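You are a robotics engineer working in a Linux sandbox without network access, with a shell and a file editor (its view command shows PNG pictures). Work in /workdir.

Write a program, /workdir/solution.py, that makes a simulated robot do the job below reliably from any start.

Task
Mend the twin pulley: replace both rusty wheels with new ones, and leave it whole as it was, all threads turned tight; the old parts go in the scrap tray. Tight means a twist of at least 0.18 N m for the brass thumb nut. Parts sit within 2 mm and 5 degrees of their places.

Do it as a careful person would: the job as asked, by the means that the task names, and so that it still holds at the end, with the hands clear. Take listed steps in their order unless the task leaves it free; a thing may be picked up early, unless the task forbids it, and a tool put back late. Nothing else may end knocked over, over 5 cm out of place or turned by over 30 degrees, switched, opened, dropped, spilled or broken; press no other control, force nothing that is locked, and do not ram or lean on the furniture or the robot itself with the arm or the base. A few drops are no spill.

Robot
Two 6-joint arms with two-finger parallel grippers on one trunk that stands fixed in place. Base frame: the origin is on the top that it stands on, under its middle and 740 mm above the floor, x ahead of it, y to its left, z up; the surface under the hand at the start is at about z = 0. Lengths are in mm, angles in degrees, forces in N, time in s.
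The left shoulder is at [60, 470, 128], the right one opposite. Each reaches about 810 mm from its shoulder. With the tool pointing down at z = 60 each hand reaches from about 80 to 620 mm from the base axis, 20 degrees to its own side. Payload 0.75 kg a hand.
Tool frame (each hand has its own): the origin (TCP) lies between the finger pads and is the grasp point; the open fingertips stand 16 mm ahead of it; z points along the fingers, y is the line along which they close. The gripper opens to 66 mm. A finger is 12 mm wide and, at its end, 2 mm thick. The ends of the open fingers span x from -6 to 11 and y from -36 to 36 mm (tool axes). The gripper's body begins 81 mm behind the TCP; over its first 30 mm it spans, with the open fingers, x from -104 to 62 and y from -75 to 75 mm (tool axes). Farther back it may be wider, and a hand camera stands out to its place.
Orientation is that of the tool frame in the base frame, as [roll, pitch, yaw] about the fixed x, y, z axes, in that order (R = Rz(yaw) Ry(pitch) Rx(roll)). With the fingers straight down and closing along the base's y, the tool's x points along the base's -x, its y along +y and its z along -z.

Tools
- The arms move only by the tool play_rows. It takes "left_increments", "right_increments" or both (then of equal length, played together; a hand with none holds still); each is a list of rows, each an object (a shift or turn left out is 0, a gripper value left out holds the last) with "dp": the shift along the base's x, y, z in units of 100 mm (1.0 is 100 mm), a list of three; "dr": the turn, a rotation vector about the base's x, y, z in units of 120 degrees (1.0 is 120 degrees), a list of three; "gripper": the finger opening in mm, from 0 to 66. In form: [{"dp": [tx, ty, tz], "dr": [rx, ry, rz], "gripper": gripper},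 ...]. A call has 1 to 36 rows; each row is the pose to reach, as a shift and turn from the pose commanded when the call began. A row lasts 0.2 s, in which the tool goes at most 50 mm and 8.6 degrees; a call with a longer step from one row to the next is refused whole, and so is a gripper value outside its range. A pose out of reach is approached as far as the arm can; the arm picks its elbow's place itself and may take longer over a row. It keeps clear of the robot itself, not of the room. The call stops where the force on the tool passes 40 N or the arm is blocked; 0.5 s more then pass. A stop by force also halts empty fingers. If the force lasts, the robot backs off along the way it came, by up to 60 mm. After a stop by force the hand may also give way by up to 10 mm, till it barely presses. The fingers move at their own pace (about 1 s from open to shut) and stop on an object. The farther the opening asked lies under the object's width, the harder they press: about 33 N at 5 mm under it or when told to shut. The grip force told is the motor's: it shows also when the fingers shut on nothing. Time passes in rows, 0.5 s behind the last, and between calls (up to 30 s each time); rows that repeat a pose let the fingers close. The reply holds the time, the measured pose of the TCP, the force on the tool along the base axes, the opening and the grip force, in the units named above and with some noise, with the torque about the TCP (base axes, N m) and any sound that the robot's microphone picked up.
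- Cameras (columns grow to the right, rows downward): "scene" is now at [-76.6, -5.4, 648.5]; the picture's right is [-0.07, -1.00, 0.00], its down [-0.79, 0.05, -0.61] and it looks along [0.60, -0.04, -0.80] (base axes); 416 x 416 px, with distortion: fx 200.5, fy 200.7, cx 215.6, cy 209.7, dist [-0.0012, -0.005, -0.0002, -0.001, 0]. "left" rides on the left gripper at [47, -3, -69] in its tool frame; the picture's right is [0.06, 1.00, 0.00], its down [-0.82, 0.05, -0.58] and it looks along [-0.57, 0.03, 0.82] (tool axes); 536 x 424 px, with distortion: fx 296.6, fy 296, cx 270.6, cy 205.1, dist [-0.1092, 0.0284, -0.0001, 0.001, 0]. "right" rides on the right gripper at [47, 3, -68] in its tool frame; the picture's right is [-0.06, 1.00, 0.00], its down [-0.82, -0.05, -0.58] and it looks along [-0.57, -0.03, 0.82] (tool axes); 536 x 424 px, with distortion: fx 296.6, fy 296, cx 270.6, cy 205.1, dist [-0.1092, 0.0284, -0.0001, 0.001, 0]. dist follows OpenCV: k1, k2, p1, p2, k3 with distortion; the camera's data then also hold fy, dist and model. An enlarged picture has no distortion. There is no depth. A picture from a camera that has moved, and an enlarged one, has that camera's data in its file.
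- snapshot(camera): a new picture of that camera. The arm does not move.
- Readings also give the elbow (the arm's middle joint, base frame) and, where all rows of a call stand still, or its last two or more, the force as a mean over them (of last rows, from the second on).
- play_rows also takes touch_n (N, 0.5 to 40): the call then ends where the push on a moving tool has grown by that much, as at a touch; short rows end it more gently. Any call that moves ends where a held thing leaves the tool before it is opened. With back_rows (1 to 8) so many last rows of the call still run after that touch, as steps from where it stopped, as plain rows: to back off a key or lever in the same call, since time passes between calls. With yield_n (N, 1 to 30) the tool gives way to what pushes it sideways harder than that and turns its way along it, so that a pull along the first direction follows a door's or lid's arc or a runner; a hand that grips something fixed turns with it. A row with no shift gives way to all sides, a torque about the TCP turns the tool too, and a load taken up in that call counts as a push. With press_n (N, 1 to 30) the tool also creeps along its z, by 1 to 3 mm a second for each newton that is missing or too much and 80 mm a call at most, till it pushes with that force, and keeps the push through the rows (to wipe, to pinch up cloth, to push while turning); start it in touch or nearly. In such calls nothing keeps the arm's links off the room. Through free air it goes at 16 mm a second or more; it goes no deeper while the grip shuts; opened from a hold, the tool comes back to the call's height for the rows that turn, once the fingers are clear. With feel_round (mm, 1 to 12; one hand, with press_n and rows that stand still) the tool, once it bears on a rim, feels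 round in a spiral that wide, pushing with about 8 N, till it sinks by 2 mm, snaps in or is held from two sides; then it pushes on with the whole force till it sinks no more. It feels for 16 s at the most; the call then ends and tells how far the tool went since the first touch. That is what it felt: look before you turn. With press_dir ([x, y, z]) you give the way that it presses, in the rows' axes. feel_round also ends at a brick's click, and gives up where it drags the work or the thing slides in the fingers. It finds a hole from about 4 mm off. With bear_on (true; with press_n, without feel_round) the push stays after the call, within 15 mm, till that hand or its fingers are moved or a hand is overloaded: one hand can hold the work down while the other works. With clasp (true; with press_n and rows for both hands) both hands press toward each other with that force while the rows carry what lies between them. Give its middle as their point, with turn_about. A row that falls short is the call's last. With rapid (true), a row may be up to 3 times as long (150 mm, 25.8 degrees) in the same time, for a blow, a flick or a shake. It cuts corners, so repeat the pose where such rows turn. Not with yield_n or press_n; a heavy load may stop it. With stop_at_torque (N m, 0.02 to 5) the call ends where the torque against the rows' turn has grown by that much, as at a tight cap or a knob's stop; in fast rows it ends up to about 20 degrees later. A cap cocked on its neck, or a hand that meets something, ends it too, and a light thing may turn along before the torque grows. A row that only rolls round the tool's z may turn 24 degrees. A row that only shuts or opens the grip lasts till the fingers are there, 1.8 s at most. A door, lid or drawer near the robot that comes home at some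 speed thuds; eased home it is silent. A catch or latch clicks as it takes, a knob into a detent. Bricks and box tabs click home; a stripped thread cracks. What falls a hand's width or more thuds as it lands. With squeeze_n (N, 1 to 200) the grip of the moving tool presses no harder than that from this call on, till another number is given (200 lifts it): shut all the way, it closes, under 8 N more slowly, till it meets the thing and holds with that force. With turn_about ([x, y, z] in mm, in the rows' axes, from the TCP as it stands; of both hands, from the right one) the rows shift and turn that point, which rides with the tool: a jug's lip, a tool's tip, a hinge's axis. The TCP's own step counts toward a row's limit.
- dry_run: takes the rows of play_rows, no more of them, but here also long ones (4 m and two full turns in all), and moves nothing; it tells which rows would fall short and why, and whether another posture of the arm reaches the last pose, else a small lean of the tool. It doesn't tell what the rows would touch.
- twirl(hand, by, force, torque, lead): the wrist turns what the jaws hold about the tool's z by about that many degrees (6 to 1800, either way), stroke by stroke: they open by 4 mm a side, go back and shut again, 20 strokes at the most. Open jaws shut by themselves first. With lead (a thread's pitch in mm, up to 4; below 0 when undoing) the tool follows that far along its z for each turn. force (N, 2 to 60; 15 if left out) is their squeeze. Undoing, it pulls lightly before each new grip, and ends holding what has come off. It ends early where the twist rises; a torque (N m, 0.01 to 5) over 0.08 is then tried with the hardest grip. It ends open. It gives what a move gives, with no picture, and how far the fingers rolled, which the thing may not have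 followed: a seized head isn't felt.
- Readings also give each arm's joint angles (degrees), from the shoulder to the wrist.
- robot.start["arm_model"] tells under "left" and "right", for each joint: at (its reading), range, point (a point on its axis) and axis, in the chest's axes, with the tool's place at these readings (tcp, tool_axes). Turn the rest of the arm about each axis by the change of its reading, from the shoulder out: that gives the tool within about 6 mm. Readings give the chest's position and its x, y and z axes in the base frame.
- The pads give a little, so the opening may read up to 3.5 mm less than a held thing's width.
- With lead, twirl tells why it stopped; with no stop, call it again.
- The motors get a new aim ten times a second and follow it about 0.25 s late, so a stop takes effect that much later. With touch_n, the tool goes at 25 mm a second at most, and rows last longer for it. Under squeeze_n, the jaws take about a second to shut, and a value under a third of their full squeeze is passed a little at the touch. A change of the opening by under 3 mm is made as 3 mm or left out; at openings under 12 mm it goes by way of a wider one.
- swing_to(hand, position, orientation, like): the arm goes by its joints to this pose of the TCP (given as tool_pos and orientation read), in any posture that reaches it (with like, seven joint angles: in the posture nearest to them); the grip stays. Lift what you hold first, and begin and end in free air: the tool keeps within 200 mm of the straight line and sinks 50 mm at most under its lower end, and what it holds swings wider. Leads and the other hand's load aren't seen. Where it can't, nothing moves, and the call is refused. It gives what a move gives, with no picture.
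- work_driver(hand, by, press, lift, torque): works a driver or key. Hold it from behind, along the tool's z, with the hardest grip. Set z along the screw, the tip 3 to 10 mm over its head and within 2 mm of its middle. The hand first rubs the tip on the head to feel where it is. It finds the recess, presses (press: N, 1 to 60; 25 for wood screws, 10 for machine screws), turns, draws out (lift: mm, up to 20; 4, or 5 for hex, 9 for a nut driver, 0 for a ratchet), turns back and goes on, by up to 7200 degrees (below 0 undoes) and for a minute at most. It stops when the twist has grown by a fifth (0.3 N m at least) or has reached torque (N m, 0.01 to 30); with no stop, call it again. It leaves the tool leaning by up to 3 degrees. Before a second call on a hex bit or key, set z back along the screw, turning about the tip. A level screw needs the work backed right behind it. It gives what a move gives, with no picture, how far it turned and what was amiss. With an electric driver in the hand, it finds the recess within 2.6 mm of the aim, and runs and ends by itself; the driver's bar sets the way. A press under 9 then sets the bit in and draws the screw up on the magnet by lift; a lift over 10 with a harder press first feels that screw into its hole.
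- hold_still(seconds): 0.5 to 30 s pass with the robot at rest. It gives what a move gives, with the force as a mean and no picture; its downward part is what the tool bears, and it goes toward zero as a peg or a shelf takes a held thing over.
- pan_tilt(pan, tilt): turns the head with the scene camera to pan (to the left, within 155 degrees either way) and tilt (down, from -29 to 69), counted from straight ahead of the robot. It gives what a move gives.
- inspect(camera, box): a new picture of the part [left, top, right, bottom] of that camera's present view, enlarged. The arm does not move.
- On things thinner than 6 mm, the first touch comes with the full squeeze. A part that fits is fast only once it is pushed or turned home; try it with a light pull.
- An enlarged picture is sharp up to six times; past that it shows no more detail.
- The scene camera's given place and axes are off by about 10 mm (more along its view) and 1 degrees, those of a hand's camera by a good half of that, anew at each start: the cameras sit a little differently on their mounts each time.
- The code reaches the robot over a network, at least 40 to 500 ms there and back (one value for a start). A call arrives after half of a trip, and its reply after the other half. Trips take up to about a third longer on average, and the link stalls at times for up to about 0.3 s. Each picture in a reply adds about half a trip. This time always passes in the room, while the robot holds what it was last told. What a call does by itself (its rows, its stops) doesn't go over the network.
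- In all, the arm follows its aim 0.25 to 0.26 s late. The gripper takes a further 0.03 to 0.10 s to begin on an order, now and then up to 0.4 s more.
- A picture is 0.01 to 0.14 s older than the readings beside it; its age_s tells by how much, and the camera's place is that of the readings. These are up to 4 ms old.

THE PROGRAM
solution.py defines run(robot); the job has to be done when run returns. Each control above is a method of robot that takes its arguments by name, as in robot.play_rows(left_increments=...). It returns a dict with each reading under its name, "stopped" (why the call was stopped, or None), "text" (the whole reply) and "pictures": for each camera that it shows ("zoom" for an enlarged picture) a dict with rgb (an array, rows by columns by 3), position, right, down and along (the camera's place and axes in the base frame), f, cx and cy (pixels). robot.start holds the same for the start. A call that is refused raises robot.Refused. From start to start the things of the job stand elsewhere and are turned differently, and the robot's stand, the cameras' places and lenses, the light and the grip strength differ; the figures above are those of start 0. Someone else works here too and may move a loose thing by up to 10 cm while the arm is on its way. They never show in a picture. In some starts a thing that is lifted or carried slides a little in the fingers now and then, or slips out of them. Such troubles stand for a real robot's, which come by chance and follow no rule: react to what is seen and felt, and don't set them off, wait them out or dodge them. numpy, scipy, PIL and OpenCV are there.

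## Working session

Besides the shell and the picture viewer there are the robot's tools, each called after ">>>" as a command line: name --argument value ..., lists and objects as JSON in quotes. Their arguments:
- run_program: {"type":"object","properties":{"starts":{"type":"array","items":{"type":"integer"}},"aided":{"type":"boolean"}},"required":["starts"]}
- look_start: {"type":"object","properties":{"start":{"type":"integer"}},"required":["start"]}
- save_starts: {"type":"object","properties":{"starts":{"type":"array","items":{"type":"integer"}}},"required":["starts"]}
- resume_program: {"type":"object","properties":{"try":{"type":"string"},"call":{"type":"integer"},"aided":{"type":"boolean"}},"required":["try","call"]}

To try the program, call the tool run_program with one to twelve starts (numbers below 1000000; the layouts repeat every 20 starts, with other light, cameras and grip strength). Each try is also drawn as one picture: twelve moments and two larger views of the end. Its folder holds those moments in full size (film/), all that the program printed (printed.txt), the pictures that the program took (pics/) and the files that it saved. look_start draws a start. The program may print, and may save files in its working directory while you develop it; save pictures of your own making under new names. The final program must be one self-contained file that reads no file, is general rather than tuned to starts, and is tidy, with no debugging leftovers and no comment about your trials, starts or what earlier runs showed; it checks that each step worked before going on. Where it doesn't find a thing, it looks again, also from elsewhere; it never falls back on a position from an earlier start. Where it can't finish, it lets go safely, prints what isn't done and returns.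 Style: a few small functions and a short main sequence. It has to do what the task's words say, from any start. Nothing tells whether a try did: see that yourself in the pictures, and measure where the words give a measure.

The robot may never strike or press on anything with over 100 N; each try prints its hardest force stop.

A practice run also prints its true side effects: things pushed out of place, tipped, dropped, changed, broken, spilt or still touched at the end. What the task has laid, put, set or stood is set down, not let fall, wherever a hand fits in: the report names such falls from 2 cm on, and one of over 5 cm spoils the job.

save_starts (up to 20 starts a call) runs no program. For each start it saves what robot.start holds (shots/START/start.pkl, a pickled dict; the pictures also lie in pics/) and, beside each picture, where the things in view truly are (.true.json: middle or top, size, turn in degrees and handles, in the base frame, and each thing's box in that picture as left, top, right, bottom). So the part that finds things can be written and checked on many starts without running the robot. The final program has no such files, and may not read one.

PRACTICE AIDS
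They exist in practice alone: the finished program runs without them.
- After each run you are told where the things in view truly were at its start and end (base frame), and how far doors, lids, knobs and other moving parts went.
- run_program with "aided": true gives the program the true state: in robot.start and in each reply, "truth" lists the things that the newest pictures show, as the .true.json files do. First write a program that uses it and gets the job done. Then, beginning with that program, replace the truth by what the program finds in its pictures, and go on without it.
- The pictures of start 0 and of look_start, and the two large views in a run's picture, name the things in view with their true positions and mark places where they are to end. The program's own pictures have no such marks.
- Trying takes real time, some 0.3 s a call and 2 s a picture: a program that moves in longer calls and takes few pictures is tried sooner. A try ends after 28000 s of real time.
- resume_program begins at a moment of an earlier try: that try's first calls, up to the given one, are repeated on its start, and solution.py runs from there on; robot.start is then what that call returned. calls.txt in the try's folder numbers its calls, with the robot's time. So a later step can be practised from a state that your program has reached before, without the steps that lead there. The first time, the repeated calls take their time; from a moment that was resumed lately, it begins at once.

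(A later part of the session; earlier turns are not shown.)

```bash
cd /workdir && cat src/d_bench.py
```

```text
# ---------------------------------------------------------------- the bench and what lies on it

PANS, LEANS, MAST_RADIUS = (0, -20, 20), (-42, 38), 35.0
BODY = [(x, side * y, 0) for x, y in ((-104, 30), (-70, 50), (-35, 75), (35, 75), (62, 30)) for side in (-1, 1)]


@dataclass(eq=False)
class Part:
    """A thing to handle.  Its place is the middle of its underside; seat is that point in the pulley's frame.
    Its state is seated, held, loose, scrapped, lost, or fallen (found again, and perhaps leaning on something)."""
    name: str
    shape: Shape
    seat: tuple = None
    red: bool = False
    place: np.ndarray = None
    state: str = "loose"

    @property
    def opening(self):
        return min(WIDE_OPEN, self.shape.size[1] + 17)

    @property
    def middle(self):
        return apply(self.place, (0, 0, self.shape.size[2] / 2))

    @property
    def lean(self):
        """How far the hand leans to take it: that turns a part over that lies face down in the open."""
        return LEANS[1] if self.state == "loose" and self.place[2, 2] < -0.5 else 0

    def squared(self, facing):
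        """Its pose once fingers that face this way have shut on it."""
        return self.shape.posed(self.middle, facing, pitch_of(self.place, facing))

    def grasp(self, facing):
        """The tool's pose for holding it in the middle of the pads; the cover is held clear of a brass tab."""
        seated = self.state == "seated"
        along, ahead, depth = {COVER: (-25, 0, 2), COLLAR: (0, 3.7, 2), NUT: (0, 2 if seated else 3, 2.5),
                               WHEEL: (0, 3, 1 if seated else 4), TRAY: (0, 0, 0)}[self.shape]
        spot = apply(self.squared(facing), (along, 0, self.shape.size[2] / 2))
        return upright(spot, facing) @ pose(turn=spin([0, self.lean, 0])) @ pointing_down((ahead, 0, TIP - depth - tilt_of(self.place) / 25))

    def lookout(self, facing):
        """The tool's pose at travelling height from which the hand camera sees all of it."""
        lost = self.state == "lost"
        ahead, height = min(-20 * lost, 20 - self.shape.size[0] / 2), HOVER + 25 * (lost or self.shape is TRAY)
        return upright((*self.place[:2, 3], 0), facing) @ pointing_down((ahead, 0, height))

    def doubts(self, guess):
        """How far from a guess a look may find it: the doubt, span, turns, scales and tries of a search."""
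        yaws, turn = ((0,), 0.1) if self.shape.round else (range(-15, 16, 5), 15)
        if on_edge(guess):
            return (3, 10, 10, 12, 2, 0.1), 35, [(yaw, 0, 0) for yaw in (-12, 0, 12)], (1,), 3
        if self.state != "lost":
            doubt = (25, 25, 10, 8, 8, turn) if self.state == "fallen" else (25, 25, 5, 1, 1, turn)
            return doubt, 70, [(0, 0, yaw) for yaw in yaws], (0.95, 1, 1.05), 3
        leans = [(0, 0)] + [(by * np.cos(way), by * np.sin(way)) for by in (15, 32) for way in np.arange(6) * np.pi / 3]
        turns = [(*lean, 2.5 * yaw) for lean in leans for yaw in yaws]
        return (60, 60, 30, 15, 15, 3 * turn), 100, turns, (1, 0.91, 0.82, 0.74), 16


class Bench:
    """What is known of the table: the pulley, the tray, the parts, and where there is room."""

    def __init__(self, robot):
        self.robot, self.parts = robot, []
        self.room_high = norm(Plan.GRID * np.where(Plan.GRID[..., :1] < 0, (0, 1), 1), axis=-1) - MAST_RADIUS
        self.hands = [Hand(robot, name, self.room_high) for name in ("left", "right")]
        self.pulley = self.tray = self.room_low = None
        self.scene_error, self.free_half = np.eye(4), -1

    def rest(self, but=None):
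        """Take the hands up and aside."""
        for hand in self.hands:
            home = pointing_down((280, hand.side * 430, 270))
            if hand is not but and norm(hand.tool[:3, 3] - home[:3, 3]) > 50:
                hand.rise()
                hand.move(home)

    def seat(self, part, yaw=90):
        return self.pulley @ upright(part.seat, yaw)

    def travel(self, hand, goal, opening=None):
        """Take one hand to a pose over the table, with the other out of its way."""
        self.rest(but=hand)
        hand.rise()
        hand.move(goal, opening=None if hand.part else opening)

    def survey(self, pan=0):
        """A map of the table from enlarged pictures of the scene camera."""
        self.rest()
        self.robot.pan_tilt(pan=pan, tilt=58)
        size = np.tile(self.robot.start["pictures"]["scene"]["rgb"].shape[1::-1], 2)
        boxes = [np.array([u, v, u + 0.34, v + 0.31]) * size for u in (0, 0.33, 0.66) for v in (0.33, 0.63)]
        views = [View(self.robot.inspect(camera="scene", box=[int(n) for n in box])["pictures"]["zoom"]) for box in boxes]
        for view in views:
            view.T = inv(self.scene_error) @ view.T
        return Plan(views)

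    def overlook(self, hand, xy):
        """A map of the table round a point, from high above it with a hand's camera."""
        shoulder, out = (*(hand.shoulder + hand.shift[:2]), 0), np.clip(hand.distance(xy) - 50, 220, 450)
        self.travel(hand, upright(shoulder, hand.bearing(xy)) @ pointing_down((out, 0, 270)), WIDE_OPEN)
        return Plan([hand.look()])

    def map_room(self, plan):
        """Distances to all else on the table, for the fingers, and to tall things, for the gripper's body."""
        def distance_to(mask):
            return cv2.distanceTransform(np.uint8(mask == 0), cv2.DIST_L2, 5) * Plan.CELL

        other = ((plan.filled > 0.5) | ~plan.seen) & (self.gap(Plan.GRID) > 22)
        other = cv2.morphologyEx(other.astype(np.uint8), cv2.MORPH_OPEN, np.ones((3, 3), np.uint8))
        tall = (distance_to(other == 0) > 30) | np.any([hand.distance(Plan.GRID) < 70 for hand in self.hands], axis=0)
        self.room_low = distance_to(other)
        self.room_high[:] = np.minimum(self.room_high, distance_to(tall) - distance_to(~tall))

    def gap(self, xy, but=None, level=0.0):
        """How far these points lie from what the pulley, the tray and the parts have above that level."""
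        things = [part for part in (self.tray, *self.parts) if part and part is not but and part.state not in ("held", "lost")]
        return np.min([FRAME.gap(self.pulley, xy, level)] + [part.shape.gap(part.place, xy, level) for part in things], axis=0)

    def unexplained(self, but=None):
        """For the cells of a map: 0 where a hand reaches and no other known thing lies, else -1."""
        in_reach = np.any([hand.reaches(Plan.GRID, 25) for hand in self.hands], axis=0)
        return -1.0 * ((self.gap(Plan.GRID, but) < 5) | (self.room_high < 50) | ~in_reach)

    def facing(self, hand, part):
        """The way for the hand to face at a part that leaves it the most room, its wrist unrolled and its fingers level."""
        bearing, level = hand.bearing(part.place[:2, 3]), (part.place[2, 3] + 5) * (part.place[2, 3] > 10)
        tips = [(x, side * (part.opening / 2 + out), 0) for x in (-8, 12) for out in (1, 10, 20) for side in (-1, 1)]

        def merit(yaw):
            grasp = part.grasp(yaw)
            fingers, body = (apply(grasp, points)[:, :2] for points in (tips, BODY))
            room = np.minimum(self.room_low[Plan.cells(fingers)], self.gap(fingers, part, level)).clip(-20, 15)
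            above, roll = self.room_high[Plan.cells(body)].clip(0, 25), abs(wrapped(yaw - bearing))
            slant = abs(part.place[:3, 2] @ grasp[:3, 1])
            return room.min() + room.mean() + above.min() + above.mean() - roll / 30 - max(0, roll - 140) - 60 * slant

        if part.lean:
            return bearing + 90 * hand.side
        if part.state == "seated":
            return yaw_of(self.pulley) + min((-90, 90), key=lambda yaw: abs(wrapped(yaw_of(self.pulley) + yaw - bearing)))
        return max(np.arange(0, 360, 10) if part.shape.round else yaw_of(part.place) + np.array([0, 180]), key=merit)

    def free_spot(self, part, hands, radius):
        """A clear place on the mat near the pulley, in reach of these hands and, if it can be, of no other."""
        xy = Plan.GRID
        merit = (np.minimum(self.room_low, self.gap(xy, but=part)) - radius).clip(None, 42) + 0.4 * self.room_high.clip(0, 100 + radius)
        merit -= 0.03 * norm(xy - self.pulley[:2, 3], axis=-1) + (30 - xy[..., 0]).clip(0)
        for hand in self.hands:
            far = hand.distance(xy)
            if hand in hands:
                merit -= 3 * (far - REACH + 12).clip(0) + 0.03 * (far - 470).clip(0) + (230 - far).clip(0)
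            else:
                merit -= 0.15 * (REACH + 60 - far).clip(0, 80)
        return xy[np.unravel_index(merit.argmax(), merit.shape)]

    def hand_for(self, *points):
        """The hand that best reaches all these points of the table, else the first of them."""
        def stretch(hand):
            if all(hand.reaches(xy) for xy in points):
                return max(hand.distance(xy) for xy in points)
            return 1000 + hand.distance(points[0]) + 1000 * (not hand.reaches(points[0], 25))
        return min(self.hands, key=stretch)

    def blockers(self, hand, view, *but):
        """The parts that may hide edges from a hand's camera, as shapes with their poses in its frame."""
        seated = [(part.shape, inv(view.T) @ part.place) for part in self.parts
                  if part.state == "seated" and part not in (*but, hand.part)]
        return seated + ([(hand.part.shape, inv(hand.mount) @ hand.held)] if hand.part else [])

    def sight(self, hand, doubted=None):
        """Find where the hand truly is from how its camera sees the pulley, with its cover if that is surely in place."""
        covers = [part for part in self.parts if part.shape is COVER and part.state == "seated"
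                  and part not in (doubted, hand.part) and part.place[2, 3] < part.seat[2] + 1]
        shape, doubt = COVERED_FRAME if covers else FRAME, (8, 8, 8, 2.5, 2.5, 2.5)
        for _ in range(2):
            view = hand.look()
            blockers, turns = self.blockers(hand, view, *covers), [(0, 0, yaw) for yaw in (-4, 0, 4)]
            T, agree = view.search(shape, inv(view.T) @ self.pulley, doubt, 80, turns, (0.94, 1, 1.06), blockers=blockers)[0]
            if agree < 0.85:
                T, agree = view.fit(shape, T, doubt, blockers)
            trace('frame', view, shape, T, agree, self.pulley @ inv(T), view.T)  #D
            if agree > 0.55:
                hand.correct(self.pulley @ inv(T))
                view.T = hand.tool @ hand.mount
                return view
        raise Trouble(f"the {hand.name} camera does not make out the pulley")

    def sight_from_afar(self, hand):
        """Like sight, for a hand that may be a long way from where it is thought to be."""
        xy = self.pulley[:2, 3]
        near = -1.0 * (norm(Plan.GRID - xy, axis=-1) > 120)
        for seen in self.overlook(hand, xy).find(FRAME, yaw=yaw_of(self.pulley), bonus=near)[:1]:
            hand.shift[:2] += xy - seen[:2, 3]
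            say('afar', xy - seen[:2, 3], yaw_of(seen))  #D
        self.sight(hand)

    def guesses(self, view, part):
        """Poses that a part may have at about its place: one that fell may be on its edge, the nut also face down."""
        shape, xy = part.shape, part.place[:2, 3]
        guesses = [] if part.state == "lost" else [part.place]
        if part.state == "lost" or on_edge(part.place):
            guesses.append(upright((*xy, 0), yaw_of(part.place)))
        if part.state != "loose" and shape is NUT:
            guesses.append(guesses[-1] @ pose((0, 0, shape.size[2]), spin([0, 180, 0])))
        if part.state == "lost" and shape.round:
            bonus = self.unexplained(but=part) - (norm(Plan.GRID - xy, axis=-1) > 80) - 0.15
            treads = Plan([view], level=0.85 * shape.size[0]).find(shape.tread(), part.red, bonus=bonus)
            guesses += [shape.resting(T[:3, 3], yaw_of(T) + 90, 90) for T in treads[:1]]
        return guesses

    def plausible(self, part, guess, seen):
        """Whether the part can lie there: not in the air or the table, and not where its twin is."""
        higher, steeper = {"lost": (75, 60), "fallen": (16, 25), "loose": (16, 8)}[part.state]
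        offs = [(seen - twin.place)[:3, 3] for twin in self.parts
                if twin.shape is part.shape and twin is not part and twin.state not in ("held", "lost")]
        return -16 < (seen - guess)[2, 3] < higher and tilt_of(inv(guess) @ seen) < steeper and all(
            norm(off[:2]) > part.shape.size[0] / 2 or off[2] > part.shape.size[2] + 6 for off in offs)

    def spot(self, hand, part):
        """Look for a part that is off its seat at about its place; if it is there, learn just how it lies."""
        view, fits = hand.look(), []
        blockers = self.blockers(hand, view) + [(FRAME, inv(view.T) @ self.pulley)]
        NOTES.append(dict(call=len(SPY.log), what='setup', shape='FRAME', T=inv(view.T) @ self.pulley, agree=0, view=view.T, blind=np.packbits(view.blind), guess=part.place, state=part.state, name=part.name, parts=[(p.name, p.state, p.place) for p in self.parts]))  #D
        for guess in self.guesses(view, part):
            shape, wide = part.shape.looks(guess), (part.state == "lost" or on_edge(part.place)) and not on_edge(guess)
            for T, agree in view.search(shape, inv(view.T) @ guess, *part.doubts(guess), blockers):
                sure = agree > 0.74 and view.faces(shape, T, blockers) if wide else agree > 0.55
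                if sure and self.plausible(part, guess, view.T @ T):
                    fits.append((agree - tilt_of(view.T @ T) / 300 + 0.06 * (guess[2, 2] < -0.5), view.T @ T))
        if not fits: say('  ~ spot', part.name, part.state, 'nothing', *([SPY.true(part.name[-6:])] if part.state == 'fallen' else []))  #D
        if fits:
            seen = max(fits, key=lambda fit: fit[0])[1]
            trace('spot ' + part.name, view, part.shape, inv(view.T) @ seen, max(f[0] for f in fits) + tilt_of(seen) / 300, seen, part.place)  #D
            if part.state != "loose": say('   seen', seen[:3, 3], np.degrees(np.arccos(seen[2, 2].clip(-1, 1))), SPY.true(part.name[-6:]))  #D
            part.place, part.state = seen, "loose" if part.state == "loose" else "fallen"
            if part.state == "loose" or tilt_of(seen) < 5:
                part.place = part.shape.posed(part.middle, yaw_of(seen), 180 * (seen[2, 2] < 0))
        return bool(fits)

    def whereabouts(self, part, hand):
        """Places where a part may be: where it was, then what a hand's camera and the scene camera show."""
        last = part.place
        yield last
        for make_plan in (lambda: self.overlook(hand, last[:2, 3]), self.survey, lambda: self.survey(pan=-20)):
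            bonus = self.unexplained(but=part) - norm(Plan.GRID - last[:2, 3], axis=-1).clip(0, 300) / 2000
            yield from make_plan().find(part.shape, part.red, yaw_of(last), bonus)[:2]
        for y in (-70, 0, 70) if part.state == "lost" else ():
            yield upright(apply(self.pulley, (0, y, 0)), yaw_of(last))

    def locate(self, part, choose_hand):
        """Bring a hand over a part that is off its seat, wherever it now lies; gives that hand.
        A lost part has to be seen twice."""
        last, state = part.place, part.state
        for part.place in self.whereabouts(part, choose_hand()):
            for _ in range(2 if state == "lost" else 1):
                hand = choose_hand()
                if not hand.reaches(part.place[:2, 3], 25):
                    break
                self.travel(hand, part.lookout(self.facing(hand, part)), WIDE_OPEN if part.state == "lost" else part.opening)
                if not self.spot(hand, part):
                    break
            else:
                return hand
            part.state = state = "lost" if state == "fallen" else state
        part.place, part.state = last, "loose" if part is self.tray else "lost"
        raise Trouble(f"the {part.name} is nowhere to be seen")
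```

```bash
cd /workdir && cat src/e_job.py
```

```text
# ---------------------------------------------------------------- getting one's bearings

def check_cameras(bench):
    """Take the hands up and aside, and find how their cameras sit."""
    for hand in bench.hands:
        hand.move(raised(hand.tool, max(0, 270 - hand.tool[2, 3])), opening=WIDE_OPEN)
    bench.rest()
    for hand in bench.hands:
        if not hand.calibrate():
            hand.roll(35)
            raise Trouble(f"the {hand.name} camera does not make out its fingers")


def find_pulley(bench, *parts):
    """Find the pulley with the scene camera and both hands' cameras; their difference corrects the scene camera."""
    for pan in PANS:
        for bench.pulley in bench.survey(pan).find(FRAME)[:1]:
            for hand in bench.hands:
                bench.sight_from_afar(hand)
            bench.scene_error = pose((*np.mean([hand.shift[:2] for hand in bench.hands], axis=0), 0))
            bench.pulley, bench.parts = inv(bench.scene_error) @ bench.pulley, list(parts)
            for hand in bench.hands:
                hand.shift -= bench.scene_error[:3, 3]
            for part in parts:
                part.state, part.place = "seated", bench.seat(part)
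            say('pulley', bench.pulley[:2, 3], yaw_of(bench.pulley), bench.scene_error[:2, 3], [(h.shift, h.bend[3:]) for h in bench.hands])  #D
            return
    raise Trouble("the pulley is not in sight")


def find_tray_and_spares(bench, *wheels):
    """Find the scrap tray and the two new wheels, and map the free room on the mat."""
    for pan in PANS:
        plan, bench.tray = bench.survey(pan), None
        for place in plan.find(TRAY, red=True, yaw=90)[:1]:
            bench.tray = Part("scrap tray", TRAY, red=True, place=place)
            places = plan.find(WHEEL, bonus=bench.unexplained())
            say('survey', place[:2, 3], [w[:2, 3] for w in places])  #D
            if len(places) >= 2:
                for wheel, place in zip(wheels, sorted(places[:2], key=lambda T: T[1, 3])):
                    wheel.place = place
                bench.parts += wheels
                return bench.map_room(plan)
    raise Trouble("the tray and two new wheels are not all in sight")


def go_over(bench, hand, xy, facing, opening=None):
    """Bring the hand over a point of the pulley, and find where it truly is."""
    bench.travel(hand, pointing_down((*xy, HOVER), facing), opening)
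    try:
        bench.sight(hand)
    except Trouble:
        bench.sight_from_afar(hand)
        raise


def measure(bench, hand, part):
    """Measure the height at which a part sits on its pin."""
    view = bench.sight(hand, doubted=part)
    blockers = bench.blockers(hand, view, part) + [(FRAME, inv(view.T) @ bench.pulley)]
    T, agree = view.search(part.shape, inv(view.T) @ part.place, (0.1, 0.1, 6, 1, 1, 1), 30, blockers=blockers)[0]
    trace('measure ' + part.name, view, part.shape, T, agree, view.T @ T, part.place)  #D
    off = (view.T @ T - part.place)[:3, 3]
    if agree < 0.45 or norm(off[:2]) > 2:
        part.state, part.place = "lost", raised(part.place, -part.place[2, 3])
        raise Trouble(f"the {part.name} is not on its pin")
    part.place = raised(part.place, off[2])


# ---------------------------------------------------------------- handling

def grip(bench, hand, part, facing):
    """Lower the open fingers round a part close below them, and shut them on it."""
    def look():
        if part.state == "seated":
            bench.sight(hand)
        elif part.shape is NUT:
            bench.spot(hand, part)

    hand.line_up(lambda: part.grasp(facing), look, 6, 1.2 if part.shape is NUT else 1.8)
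    hand.feel((hand.tool - part.grasp(facing))[2, 3])
    for _ in range(2):
        miss = (part.grasp(facing) - hand.tool)[:3, 3]
        if norm(miss[:2]) > 1 or miss[2] > 2:
            hand.nudge(miss[:2].clip(-4, 4), down=min(0, 1.5 - miss[2]), pressing=False)
    hand.take(part, facing)


def pick(bench, part, aim):
    """Take a part off its pin or from where it lies, with a hand that also reaches the point aim if one does."""
    def choose_hand():
        return bench.hand_for(part.place[:2, 3], aim)

    hand = choose_hand() if part.state == "seated" else bench.locate(part, choose_hand)
    facing = bench.facing(hand, part)
    if part.state == "seated":
        go_over(bench, hand, part.grasp(facing)[:2, 3], facing, part.opening)
    else:
        hand.move(raised(part.grasp(facing), HOVER - part.grasp(facing)[2, 3]), opening=part.opening)
        hand.move(raised(part.grasp(facing), 26), pace=25)
        if not bench.spot(hand, part):
            part.state = "lost"
            raise Trouble(f"the {part.name} is no longer under the hand")
    grip(bench, hand, part, facing)
    part.state = "held"
    hand.rise(9 if part.place[2, 3] > 10 else None)
    return hand


def set_down(hand, spot, facing, state, leeway=9.0):
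    """Set the held part down on a level surface, as nearly face up as the hand can lean; tells whether it touched
    within leeway of that spot.  A part that is left leaning tips onto its face or its edge."""
    part, pitch = hand.part, hand.pitch
    pitch -= np.clip(pitch, -LEANS[1], -LEANS[0]) * (abs(pitch) < 160)
    place = part.shape.resting(spot, facing, pitch)
    hand.carry(raised(place, HOVER - TIP - spot[2]))
    hand.look()
    touch = raised(place, max(0, spot[2] - apply(place @ inv(hand.held), (0, 0, TIP))[2]))
    hand.carry(hand.above(touch, 22))
    hand.carry(hand.above(touch, 9), pace=8)
    hand.feel((hand.load - touch)[2, 3] + 12)
    say('set down', part.name, hand.load[:3, 3], touch[2, 3], pitch, tilt_of(hand.tool), hand.force)  #D
    clear = (hand.load - touch)[2, 3] < leeway + 25 * (part.state == "lost" or tilt_of(place) > 5)
    if clear:
        part.state = state if tilt_of(place) < 5 else "fallen"
        part.place = part.shape.resting((*hand.load[:2, 3], spot[2]), facing, 90 * round(pitch / 90 * 0.85))
        hand.release()
    hand.rise()
    return clear


def park(bench, hand, *other_hands):
    """Set the held part down on a free spot of the mat, in reach of the other hands as well.  To turn a part
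    the hand needs more room, and leans to the side."""
    part, turning = hand.part, abs(hand.pitch) > 20
    for _ in range(3):
        xy = bench.free_spot(part, [hand, *other_hands], 80 if turning else part.shape.size[0] / 2)
        part.place = upright((*xy, 0), yaw_of(hand.load))
        if set_down(hand, (*xy, 0), hand.bearing(xy) + 90 * hand.side if turning else bench.facing(hand, part), "loose"):
            return
        bench.room_low = np.minimum(bench.room_low, norm(Plan.GRID - xy, axis=-1) - 40)
    raise Trouble(f"there is no clear spot for the {part.name}")


def fetch(bench, part, aim):
    """Get a part face up into a hand that reaches the point aim, by way of the mat if need be; gives that hand."""
    for _ in range(8):
        hand = pick(bench, part, aim)
        if hand.reaches(aim, 5) and abs(hand.pitch) < 7:
            return hand
        park(bench, hand, bench.hand_for(aim))
    raise Trouble(f"no hand can bring the {part.name} to its place")


def enter(bench, hand, goal, depth):
    """Press the part lightly on the pin's top and slide it about until its hole has sunk by depth over the pin."""
    hand.nudge(down=(hand.load - goal)[2, 3] + 4)
    for attempt in range(9):
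        bench.sight(hand)
        off = (hand.load - goal)[:3, 3]
        say('enter', off, hand.force)  #D
        if off[2] < -depth:
            return True
        aside = 0.25 * max(0, attempt - 1) * np.array([np.cos(2.4 * attempt), np.sin(2.4 * attempt)])
        hand.nudge(aside - off[:2], down=1.5 * (attempt < 6 and hand.push < 5))
    return False


def thread(bench, hand, top, depth, facing):
    """Put the held part's hole over its pin, whose top is at that height; gives the part's pose on its seat."""
    part = hand.part
    goal = upright((*bench.seat(part)[:2, 3], top), facing)
    go_over(bench, hand, (goal @ inv(hand.held))[:2, 3], facing)
    for _ in range(3):
        hand.line_up(lambda: goal, lambda: bench.sight(hand), 4, 1.0)
        if enter(bench, hand, goal, depth):
            return raised(goal, part.seat[2] - top)
        hand.move(raised(hand.tool, 12))
    raise Trouble(f"the {part.name} does not go onto its pin")


# ---------------------------------------------------------------- the steps for wheels, collars and cover

def set_aside(bench, part):
    """Lay a part on the mat, unless it already lies there."""
    if part.state != "loose":
        park(bench, pick(bench, part, part.place[:2, 3]))


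def scrap(bench, wheel):
    """Lay an old wheel in the free half of the tray."""
    if wheel.state != "scrapped":
        hand = fetch(bench, wheel, bench.tray.place[:2, 3])
        bench.locate(bench.tray, lambda: hand)
        xy = apply(bench.tray.place, (40 * bench.free_half, 0, 0))[:2]
        if not set_down(hand, (*xy, TRAY_FLOOR), bench.facing(hand, bench.tray), "scrapped", leeway=18):
            raise Trouble(f"the {wheel.name} does not reach the tray's floor")
        bench.free_half *= -1


def put_on(bench, part):
    """Slide a part down its pin, let go, and see that it sits on its seat."""
    hand = fetch(bench, part, bench.seat(part)[:2, 3])
    facing = bench.facing(hand, Part(part.name, part.shape, place=bench.seat(part), state="seated"))
    seat = thread(bench, hand, STUD_TOP if part.shape is COVER else PIN_TOP, 2.0, facing)
    for wiggle in (0, 1.5, -1.5, 0):
        hand.carry(raised(seat, 1) @ upright((0, 0, 0), wiggle), pace=5)
        hand.feel((hand.load - seat)[2, 3] + 1)
        bench.sight(hand)
        say('slid', (inv(seat) @ hand.load)[:3, 3], tilt_of(hand.load), hand.force)  #D
        if (hand.load - seat)[2, 3] < 3:
            break
    part.state, part.place = "seated", seat
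    hand.release()
    hand.move(raised(hand.tool, 30))
    measure(bench, hand, part)
    if (part.place - seat)[2, 3] > 1.7:
        raise Trouble(f"the {part.name} does not sit on its seat")
    part.place = seat


# ---------------------------------------------------------------- the steps for the nut

STROKE, THREAD_END, TIGHT = 320.0, 64.5, 0.18


def wind_back(bench, hand, nut, way):
    """Roll the open hand back over the nut for a stroke that way round, measure the nut's height and grip it."""
    facing = hand.bearing(nut.place[:2, 3]) - way * STROKE / 2
    hand.nudge(down=min(0, (hand.tool - nut.grasp(facing))[2, 3] - 7), pressing=False)
    hand.move(hand.above(nut.grasp(facing), 8), opening=nut.opening)
    measure(bench, hand, nut)
    say('nut height', nut.place[2, 3], SPY.true('nut'))  #D
    grip(bench, hand, nut, facing)


def comes_off(bench, hand):
    """Pull on the gripped nut, and see whether it leaves the stud."""
    hand.feel(-10, force=10)
    bench.sight(hand)
    say('pulled', hand.load[2, 3], hand.force)  #D
    if hand.load[2, 3] > THREAD_END + 2 and hand.grips:
        hand.part.state = "held"
        hand.rise()
        return True
    hand.part.state = "seated"
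    hand.release()
    return False


def unscrew(bench, nut):
    """Turn the nut off stroke by stroke, and set it aside."""
    if nut.state != "seated":
        return set_aside(bench, nut)
    hand = bench.hand_for(nut.place[:2, 3])
    go_over(bench, hand, nut.place[:2, 3], yaw_of(bench.pulley), nut.opening)
    for _ in range(14):
        wind_back(bench, hand, nut, 1)
        hand.roll(STROKE)
        if nut.place[2, 3] < THREAD_END - 3.5:
            hand.release()
        elif comes_off(bench, hand):
            return park(bench, hand)
    raise Trouble("the brass thumb nut does not come off")


def start_thread(bench, nut):
    """Set the nut on the stud, give it a first stroke and make sure that the thread has taken it."""
    xy = bench.pulley[:2, 3]
    hand = fetch(bench, nut, xy)
    thread(bench, hand, STUD_TOP, 1.2, hand.bearing(xy) + STROKE / 2)
    say('held', hand.held[:3, 3], tilt_of(hand.held), tilt_of(hand.tool))  #D
    hand.feel(3, force=4)
    hand.roll(-STROKE, pace=12)
    nut.place = upright((*xy, THREAD_END - 1))
    if comes_off(bench, hand):
        raise Trouble("the brass thumb nut does not take the thread")


def tighten(hand, idle):
    """Turn the gripped nut on in small steps until it is well tight or the fingers slip round it; gives the
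    greatest twist beyond the idle twist of the wrist's friction."""
    turned, strained, best = 0, 0, 0.0
    while turned < STROKE and strained < 15 and best < 1.8 * TIGHT:
        step = 3 if hand.twist - idle > 0.08 or best > 0.15 or turned < 6 else 12
        hand.roll(-step, pace=6)
        turned, best = turned + step, max(best, hand.twist - idle)
        strained += best > 0.15
        say('twist', turned, hand.twist - idle, hand.opening, [t['yaw'] for t in SPY.truth or [] if 'nut' in t['name']])  #D
    return best


def screw_on(bench, nut):
    """Put the nut on the stud, run it down and tighten it; a second grip has to find it tight as well."""
    if nut.state != "seated":
        start_thread(bench, nut)
    hand, idle, twists = bench.hand_for(nut.place[:2, 3]), [], []
    go_over(bench, hand, nut.place[:2, 3], yaw_of(bench.pulley), nut.opening)
    for _ in range(14):
        wind_back(bench, hand, nut, -1)
        if nut.place[2, 3] > nut.seat[2] + 2:
            hand.roll(-STROKE)
            idle.append(hand.twist)
        else:
            twists.append(tighten(hand, np.median(idle or 0.08)))
        hand.release()
        if len(twists) > 1 and min(twists[-2:]) > 1.3 * TIGHT:
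            return print(f"the brass thumb nut is tightened with {twists[-1]:.2f} N m")
    raise Trouble("the brass thumb nut does not get tight")


# ---------------------------------------------------------------- trouble, and the job

def find_fallen(bench, part):
    """Find a part that was lost; it may have fallen into the tray or onto its own pin."""
    bench.locate(part, lambda: bench.hand_for(part.place[:2, 3]))
    off, (along, across, height) = (part.place - bench.seat(part))[:3, 3], apply(inv(bench.tray.place), part.place[:3, 3])
    if part.red and abs(along) < 65 and abs(across) < 40 and height < 18:
        part.state, bench.free_half = "scrapped", -np.sign(along)
    elif norm(off[:2]) < 5 and off[2] > -6 and part.place[2, 2] > 0.98:
        part.state, part.place = "seated", raised(bench.seat(part), max(0, off[2]))


def empty(bench, hand):
    """Put down what the hand holds, and take it up."""
    if hand.part and hand.part.state == "seated":
        hand.release()
    hand.rise(9)
    if hand.part:
        park(bench, hand)


def persist(bench, step, *parts):
    """Do a step; after trouble, empty the hands, find what fell and try again.  Tells whether it got done."""
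    for attempt in range(7):
        try:
            for hand in bench.hands if attempt else ():
                empty(bench, hand)
            for part in bench.parts:
                if part.state == "lost":
                    find_fallen(bench, part)
            step(bench, *parts)
            return True
        except (Trouble, bench.robot.Refused) as trouble:
            print(trouble)
            if 'nowhere' in str(trouble) and attempt > 1: break  #D
    return False


def withdraw(bench):
    """Leave the hands empty and clear; a part that cannot be put away is lowered until it rests, and let go."""
    for hand in bench.hands:
        with suppress(Trouble, bench.robot.Refused):
            empty(bench, hand)
        with suppress(Trouble, bench.robot.Refused):
            if hand.part:
                hand.feel(hand.load[2, 3] + 10)
                hand.release()
    with suppress(Trouble, bench.robot.Refused):
        bench.rest()


def run(robot):
    bench = Bench(robot)
    nut, cover = Part("brass thumb nut", NUT, (0, 0, 57)), Part("cover plate", COVER, (0, 0, 49))
    collars = [Part("steel collar", COLLAR, (0, y, 40)) for y in (-PIN_Y, PIN_Y)]
    old_wheels = [Part("rusty wheel", WHEEL, (0, y, 28), red=True) for y in (-PIN_Y, PIN_Y)]
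    new_wheels = [Part("new wheel", WHEEL, (0, y, 28)) for y in (-PIN_Y, PIN_Y)]

    steps = [(check_cameras,), (find_pulley, nut, cover, *collars, *old_wheels), (find_tray_and_spares, *new_wheels)]
    steps += [(unscrew, nut)] + [(set_aside, part) for part in (cover, *collars)] + [(scrap, wheel) for wheel in old_wheels]
    steps += [(put_on, part) for part in (*new_wheels, *collars, cover)] + [(screw_on, nut)]
    while steps and persist(bench, *steps[0]):
        steps.pop(0)
    withdraw(bench)
    for step, *parts in steps:
        print("not done:", step.__name__.replace("_", " "), ", ".join(part.name for part in parts))
```

```bash
cd /workdir && ls runs | tail -30 && cat dev/harness.py && cat dev/x_drop.py && cat dev/brief.py && cat dev/show.py && cat dev/sub.py
```

```text
018_start124
018_start125
018_start128
018_start129
018_start131
018_start132
018_start133
018_start134
018_start135
018_start136
019_start100
019_start101
019_start110
019_start129
019_start131
019_start138
019_start139
019_start156
020_start140
020_start141
020_start142
020_start143
020_start144
020_start145
020_start146
020_start147
020_start148
020_start149
020_start152
020_start154


# ======== development harness
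import pickle as _pk, time as _time
np.set_printoptions(precision=1,suppress=True,linewidth=200)
class Spy:
    def __init__(s,robot):
        s._r=robot; s.start=robot.start; s.Refused=robot.Refused; s.log=[]; s.truth=robot.start.get('truth'); s.last=robot.start
    def __getattr__(s,name):
        def call(**k):
            r=getattr(s._r,name)(**k)
            e=dict(r); e['pictures']={c:{a:b for a,b in p.items() if a!='rgb'} for c,p in r.get('pictures',{}).items()}
            s.log.append((name,k,e)); s.truth=r.get('truth',s.truth)
            if 't' in r: s.last=r
            for l in r['text'].split('\n'):
                if 'sound' in l or 'heard' in l: say('SOUND',l)
            return r
        return call
    def true(s,name): return [(t['centre'],t['tilt']) for t in s.truth or [] if name in t['name'] and 'centre' in t]
NOTES=[]; LINES=[]
_run=run
def run(robot):
    global SPY
    SPY=Spy(robot)
    try: _run(SPY)
    except Exception as e:
        import traceback; _print('CRASH',repr(e),[(f.name,f.lineno) for f in traceback.extract_tb(e.__traceback__)][2:])
    finally:
        _pk.dump(dict(start={k:v for k,v in robot.start.items() if k!='pictures'},log=SPY.log,notes=NOTES),open('log.pkl','wb'))
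        open('say.txt','w').write('\n'.join(LINES)+'\n')
def say(*a): LINES.append(f'[{len(SPY.log)}] '+' '.join(f'{x:.2f}' if isinstance(x,float) else str(x) for x in a))
_print=print
def print(*a): say('PRINT',*a); _print(f'[{len(SPY.log)}]',*a)
def trace(what,view,shape,T,agree,new,old):
    d=inv(old)@new; name=[k for k,v in globals().items() if v is shape][0]
    NOTES.append(dict(call=len(SPY.log),what=what,shape=name,T=T,agree=agree,new=new,old=old))
    say('  ~',what,round(agree,2),d[:3,3],rotvec(d[:3,:3]))

# artificial drops, to practise the recovery
_drive=Hand.drive; _rng=None
def drive(self,path,pressing=False,**options):
    global _rng
    if _rng is None: _rng=np.random.default_rng(int(abs(self.robot.start['pictures']['scene']['position'][0])*1000+abs(self.robot.start['pictures']['scene']['position'][1])*77))
    a,b=self.chain.forward(path[0])[0],self.chain.forward(path[-1])[0]
    if self.part and self.part.state=='held' and len(path)>=7 and (norm((a-b)[:2,3])>80 or b[2,3]-a[2,3]>35 and _rng.random()<.6) and getattr(self.part,'drops',0)<2 and _rng.random()<DROP*(1.6 if self.part.shape is NUT else 1):
        self.part.drops=getattr(self.part,'drops',0)+1
        SPY.drop=(int(_rng.integers(1,min(len(path),36)-2)),self.opening)
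    _drive(self,path,pressing,**options)
Hand.drive=drive; DROP=0.3
_get=Spy.__getattr__
def _ga(s,name):
    if name=='drop': return None
    call=_get(s,name)
    if name!='play_rows' or not s.drop: return call
    def dropping(**k):
        (n,w),s.drop=s.drop,None
        key=[a for a in k if 'increments' in a][0]; rows=[dict(r) for r in k[key][:n+3]]
        rows[n]['gripper']=min(66,w+14); rows+=[dict(rows[-1],gripper=min(66,w+14))]*1+[dict(rows[-1],gripper=0)]; k[key]=rows[:36]
        r=dict(call(**k)); r['stopped']='DROPPED on purpose'; return r
    return dropping
Spy.__getattr__=_ga
_persist=persist; GONE=[]; _said=[]
def print(*a):
    say('PRINT',*a)
    if 'slipped' not in str(a[0]): _print(f'[{len(SPY.log)}]',str(a[0])[:60],*a[1:])
def persist(bench,step,*parts):
    if len(SPY.log)>1500: return False
    if any(p in GONE for p in parts): return True
    if _persist(bench,step,*parts): return True
    lost=[p for p in bench.parts if p.state in('lost','fallen')]+[p for p in parts]
    print('GAVE UP',step.__name__,[p.name for p in lost]); GONE.extend(lost); bench.parts=[p for p in bench.parts if p not in lost or p.state=='seated']
    for p in lost: p.state='seated' if p.state=='seated' else 'scrapped'
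    return step.__name__ in('set_aside','scrap','put_on') and not any(p.state=='seated' for p in lost) or step.__name__=='unscrew' and parts[0].state!='seated'
import sys,glob,re
f=glob.glob('/workdir/runs/'+sys.argv[1]+'*')[0]+'/say.txt'; lo,hi=int(sys.argv[2]),int(sys.argv[3]); allv=len(sys.argv)>4
for l in open(f):
    m=re.match(r'\[(\d+)\]',l)
    if not m or not lo<=int(m[1])<=hi: continue
    if '~ frame' in l and not allv and float(l.split()[3])>0.7: continue
    if '~ held' in l and not allv and float(l.split()[3])>0.7: continue
    l=l.replace('; the commanded pose is now the measured one','').replace(' (the readings are from after the stop)','').replace('the force on the tool passed its limit','FORCE').replace('brass thumb ','')
    print(re.sub(r'\[ ','[',re.sub(r' +',' ',l.strip()))[:150])
exec(open('/workdir/dev/lib.py').read())
# show.py run cols scale calls...
R=Run(sys.argv[1]); sheet([R.show(int(c),scale=float(sys.argv[3])) for c in sys.argv[4:]],'/workdir/dev/m.png',int(sys.argv[2]))
def sub(path, old, new):
    s=open(path).read()
    assert s.count(old)==1, (path, old, s.count(old))
    open(path,'w').write(s.replace(old,new))
def between(path, start, end, new):
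    s=open(path).read(); assert s.count(start)==1,(path,start,s.count(start)); i=s.index(start); j=s.index(end,i+1) if end else len(s)
    open(path,'w').write(s[:i]+new+s[j:])
a,b,c,d,e=['/workdir/src/'+n+'.py' for n in('a_geom','b_view','c_hand','d_bench','e_job')]
```

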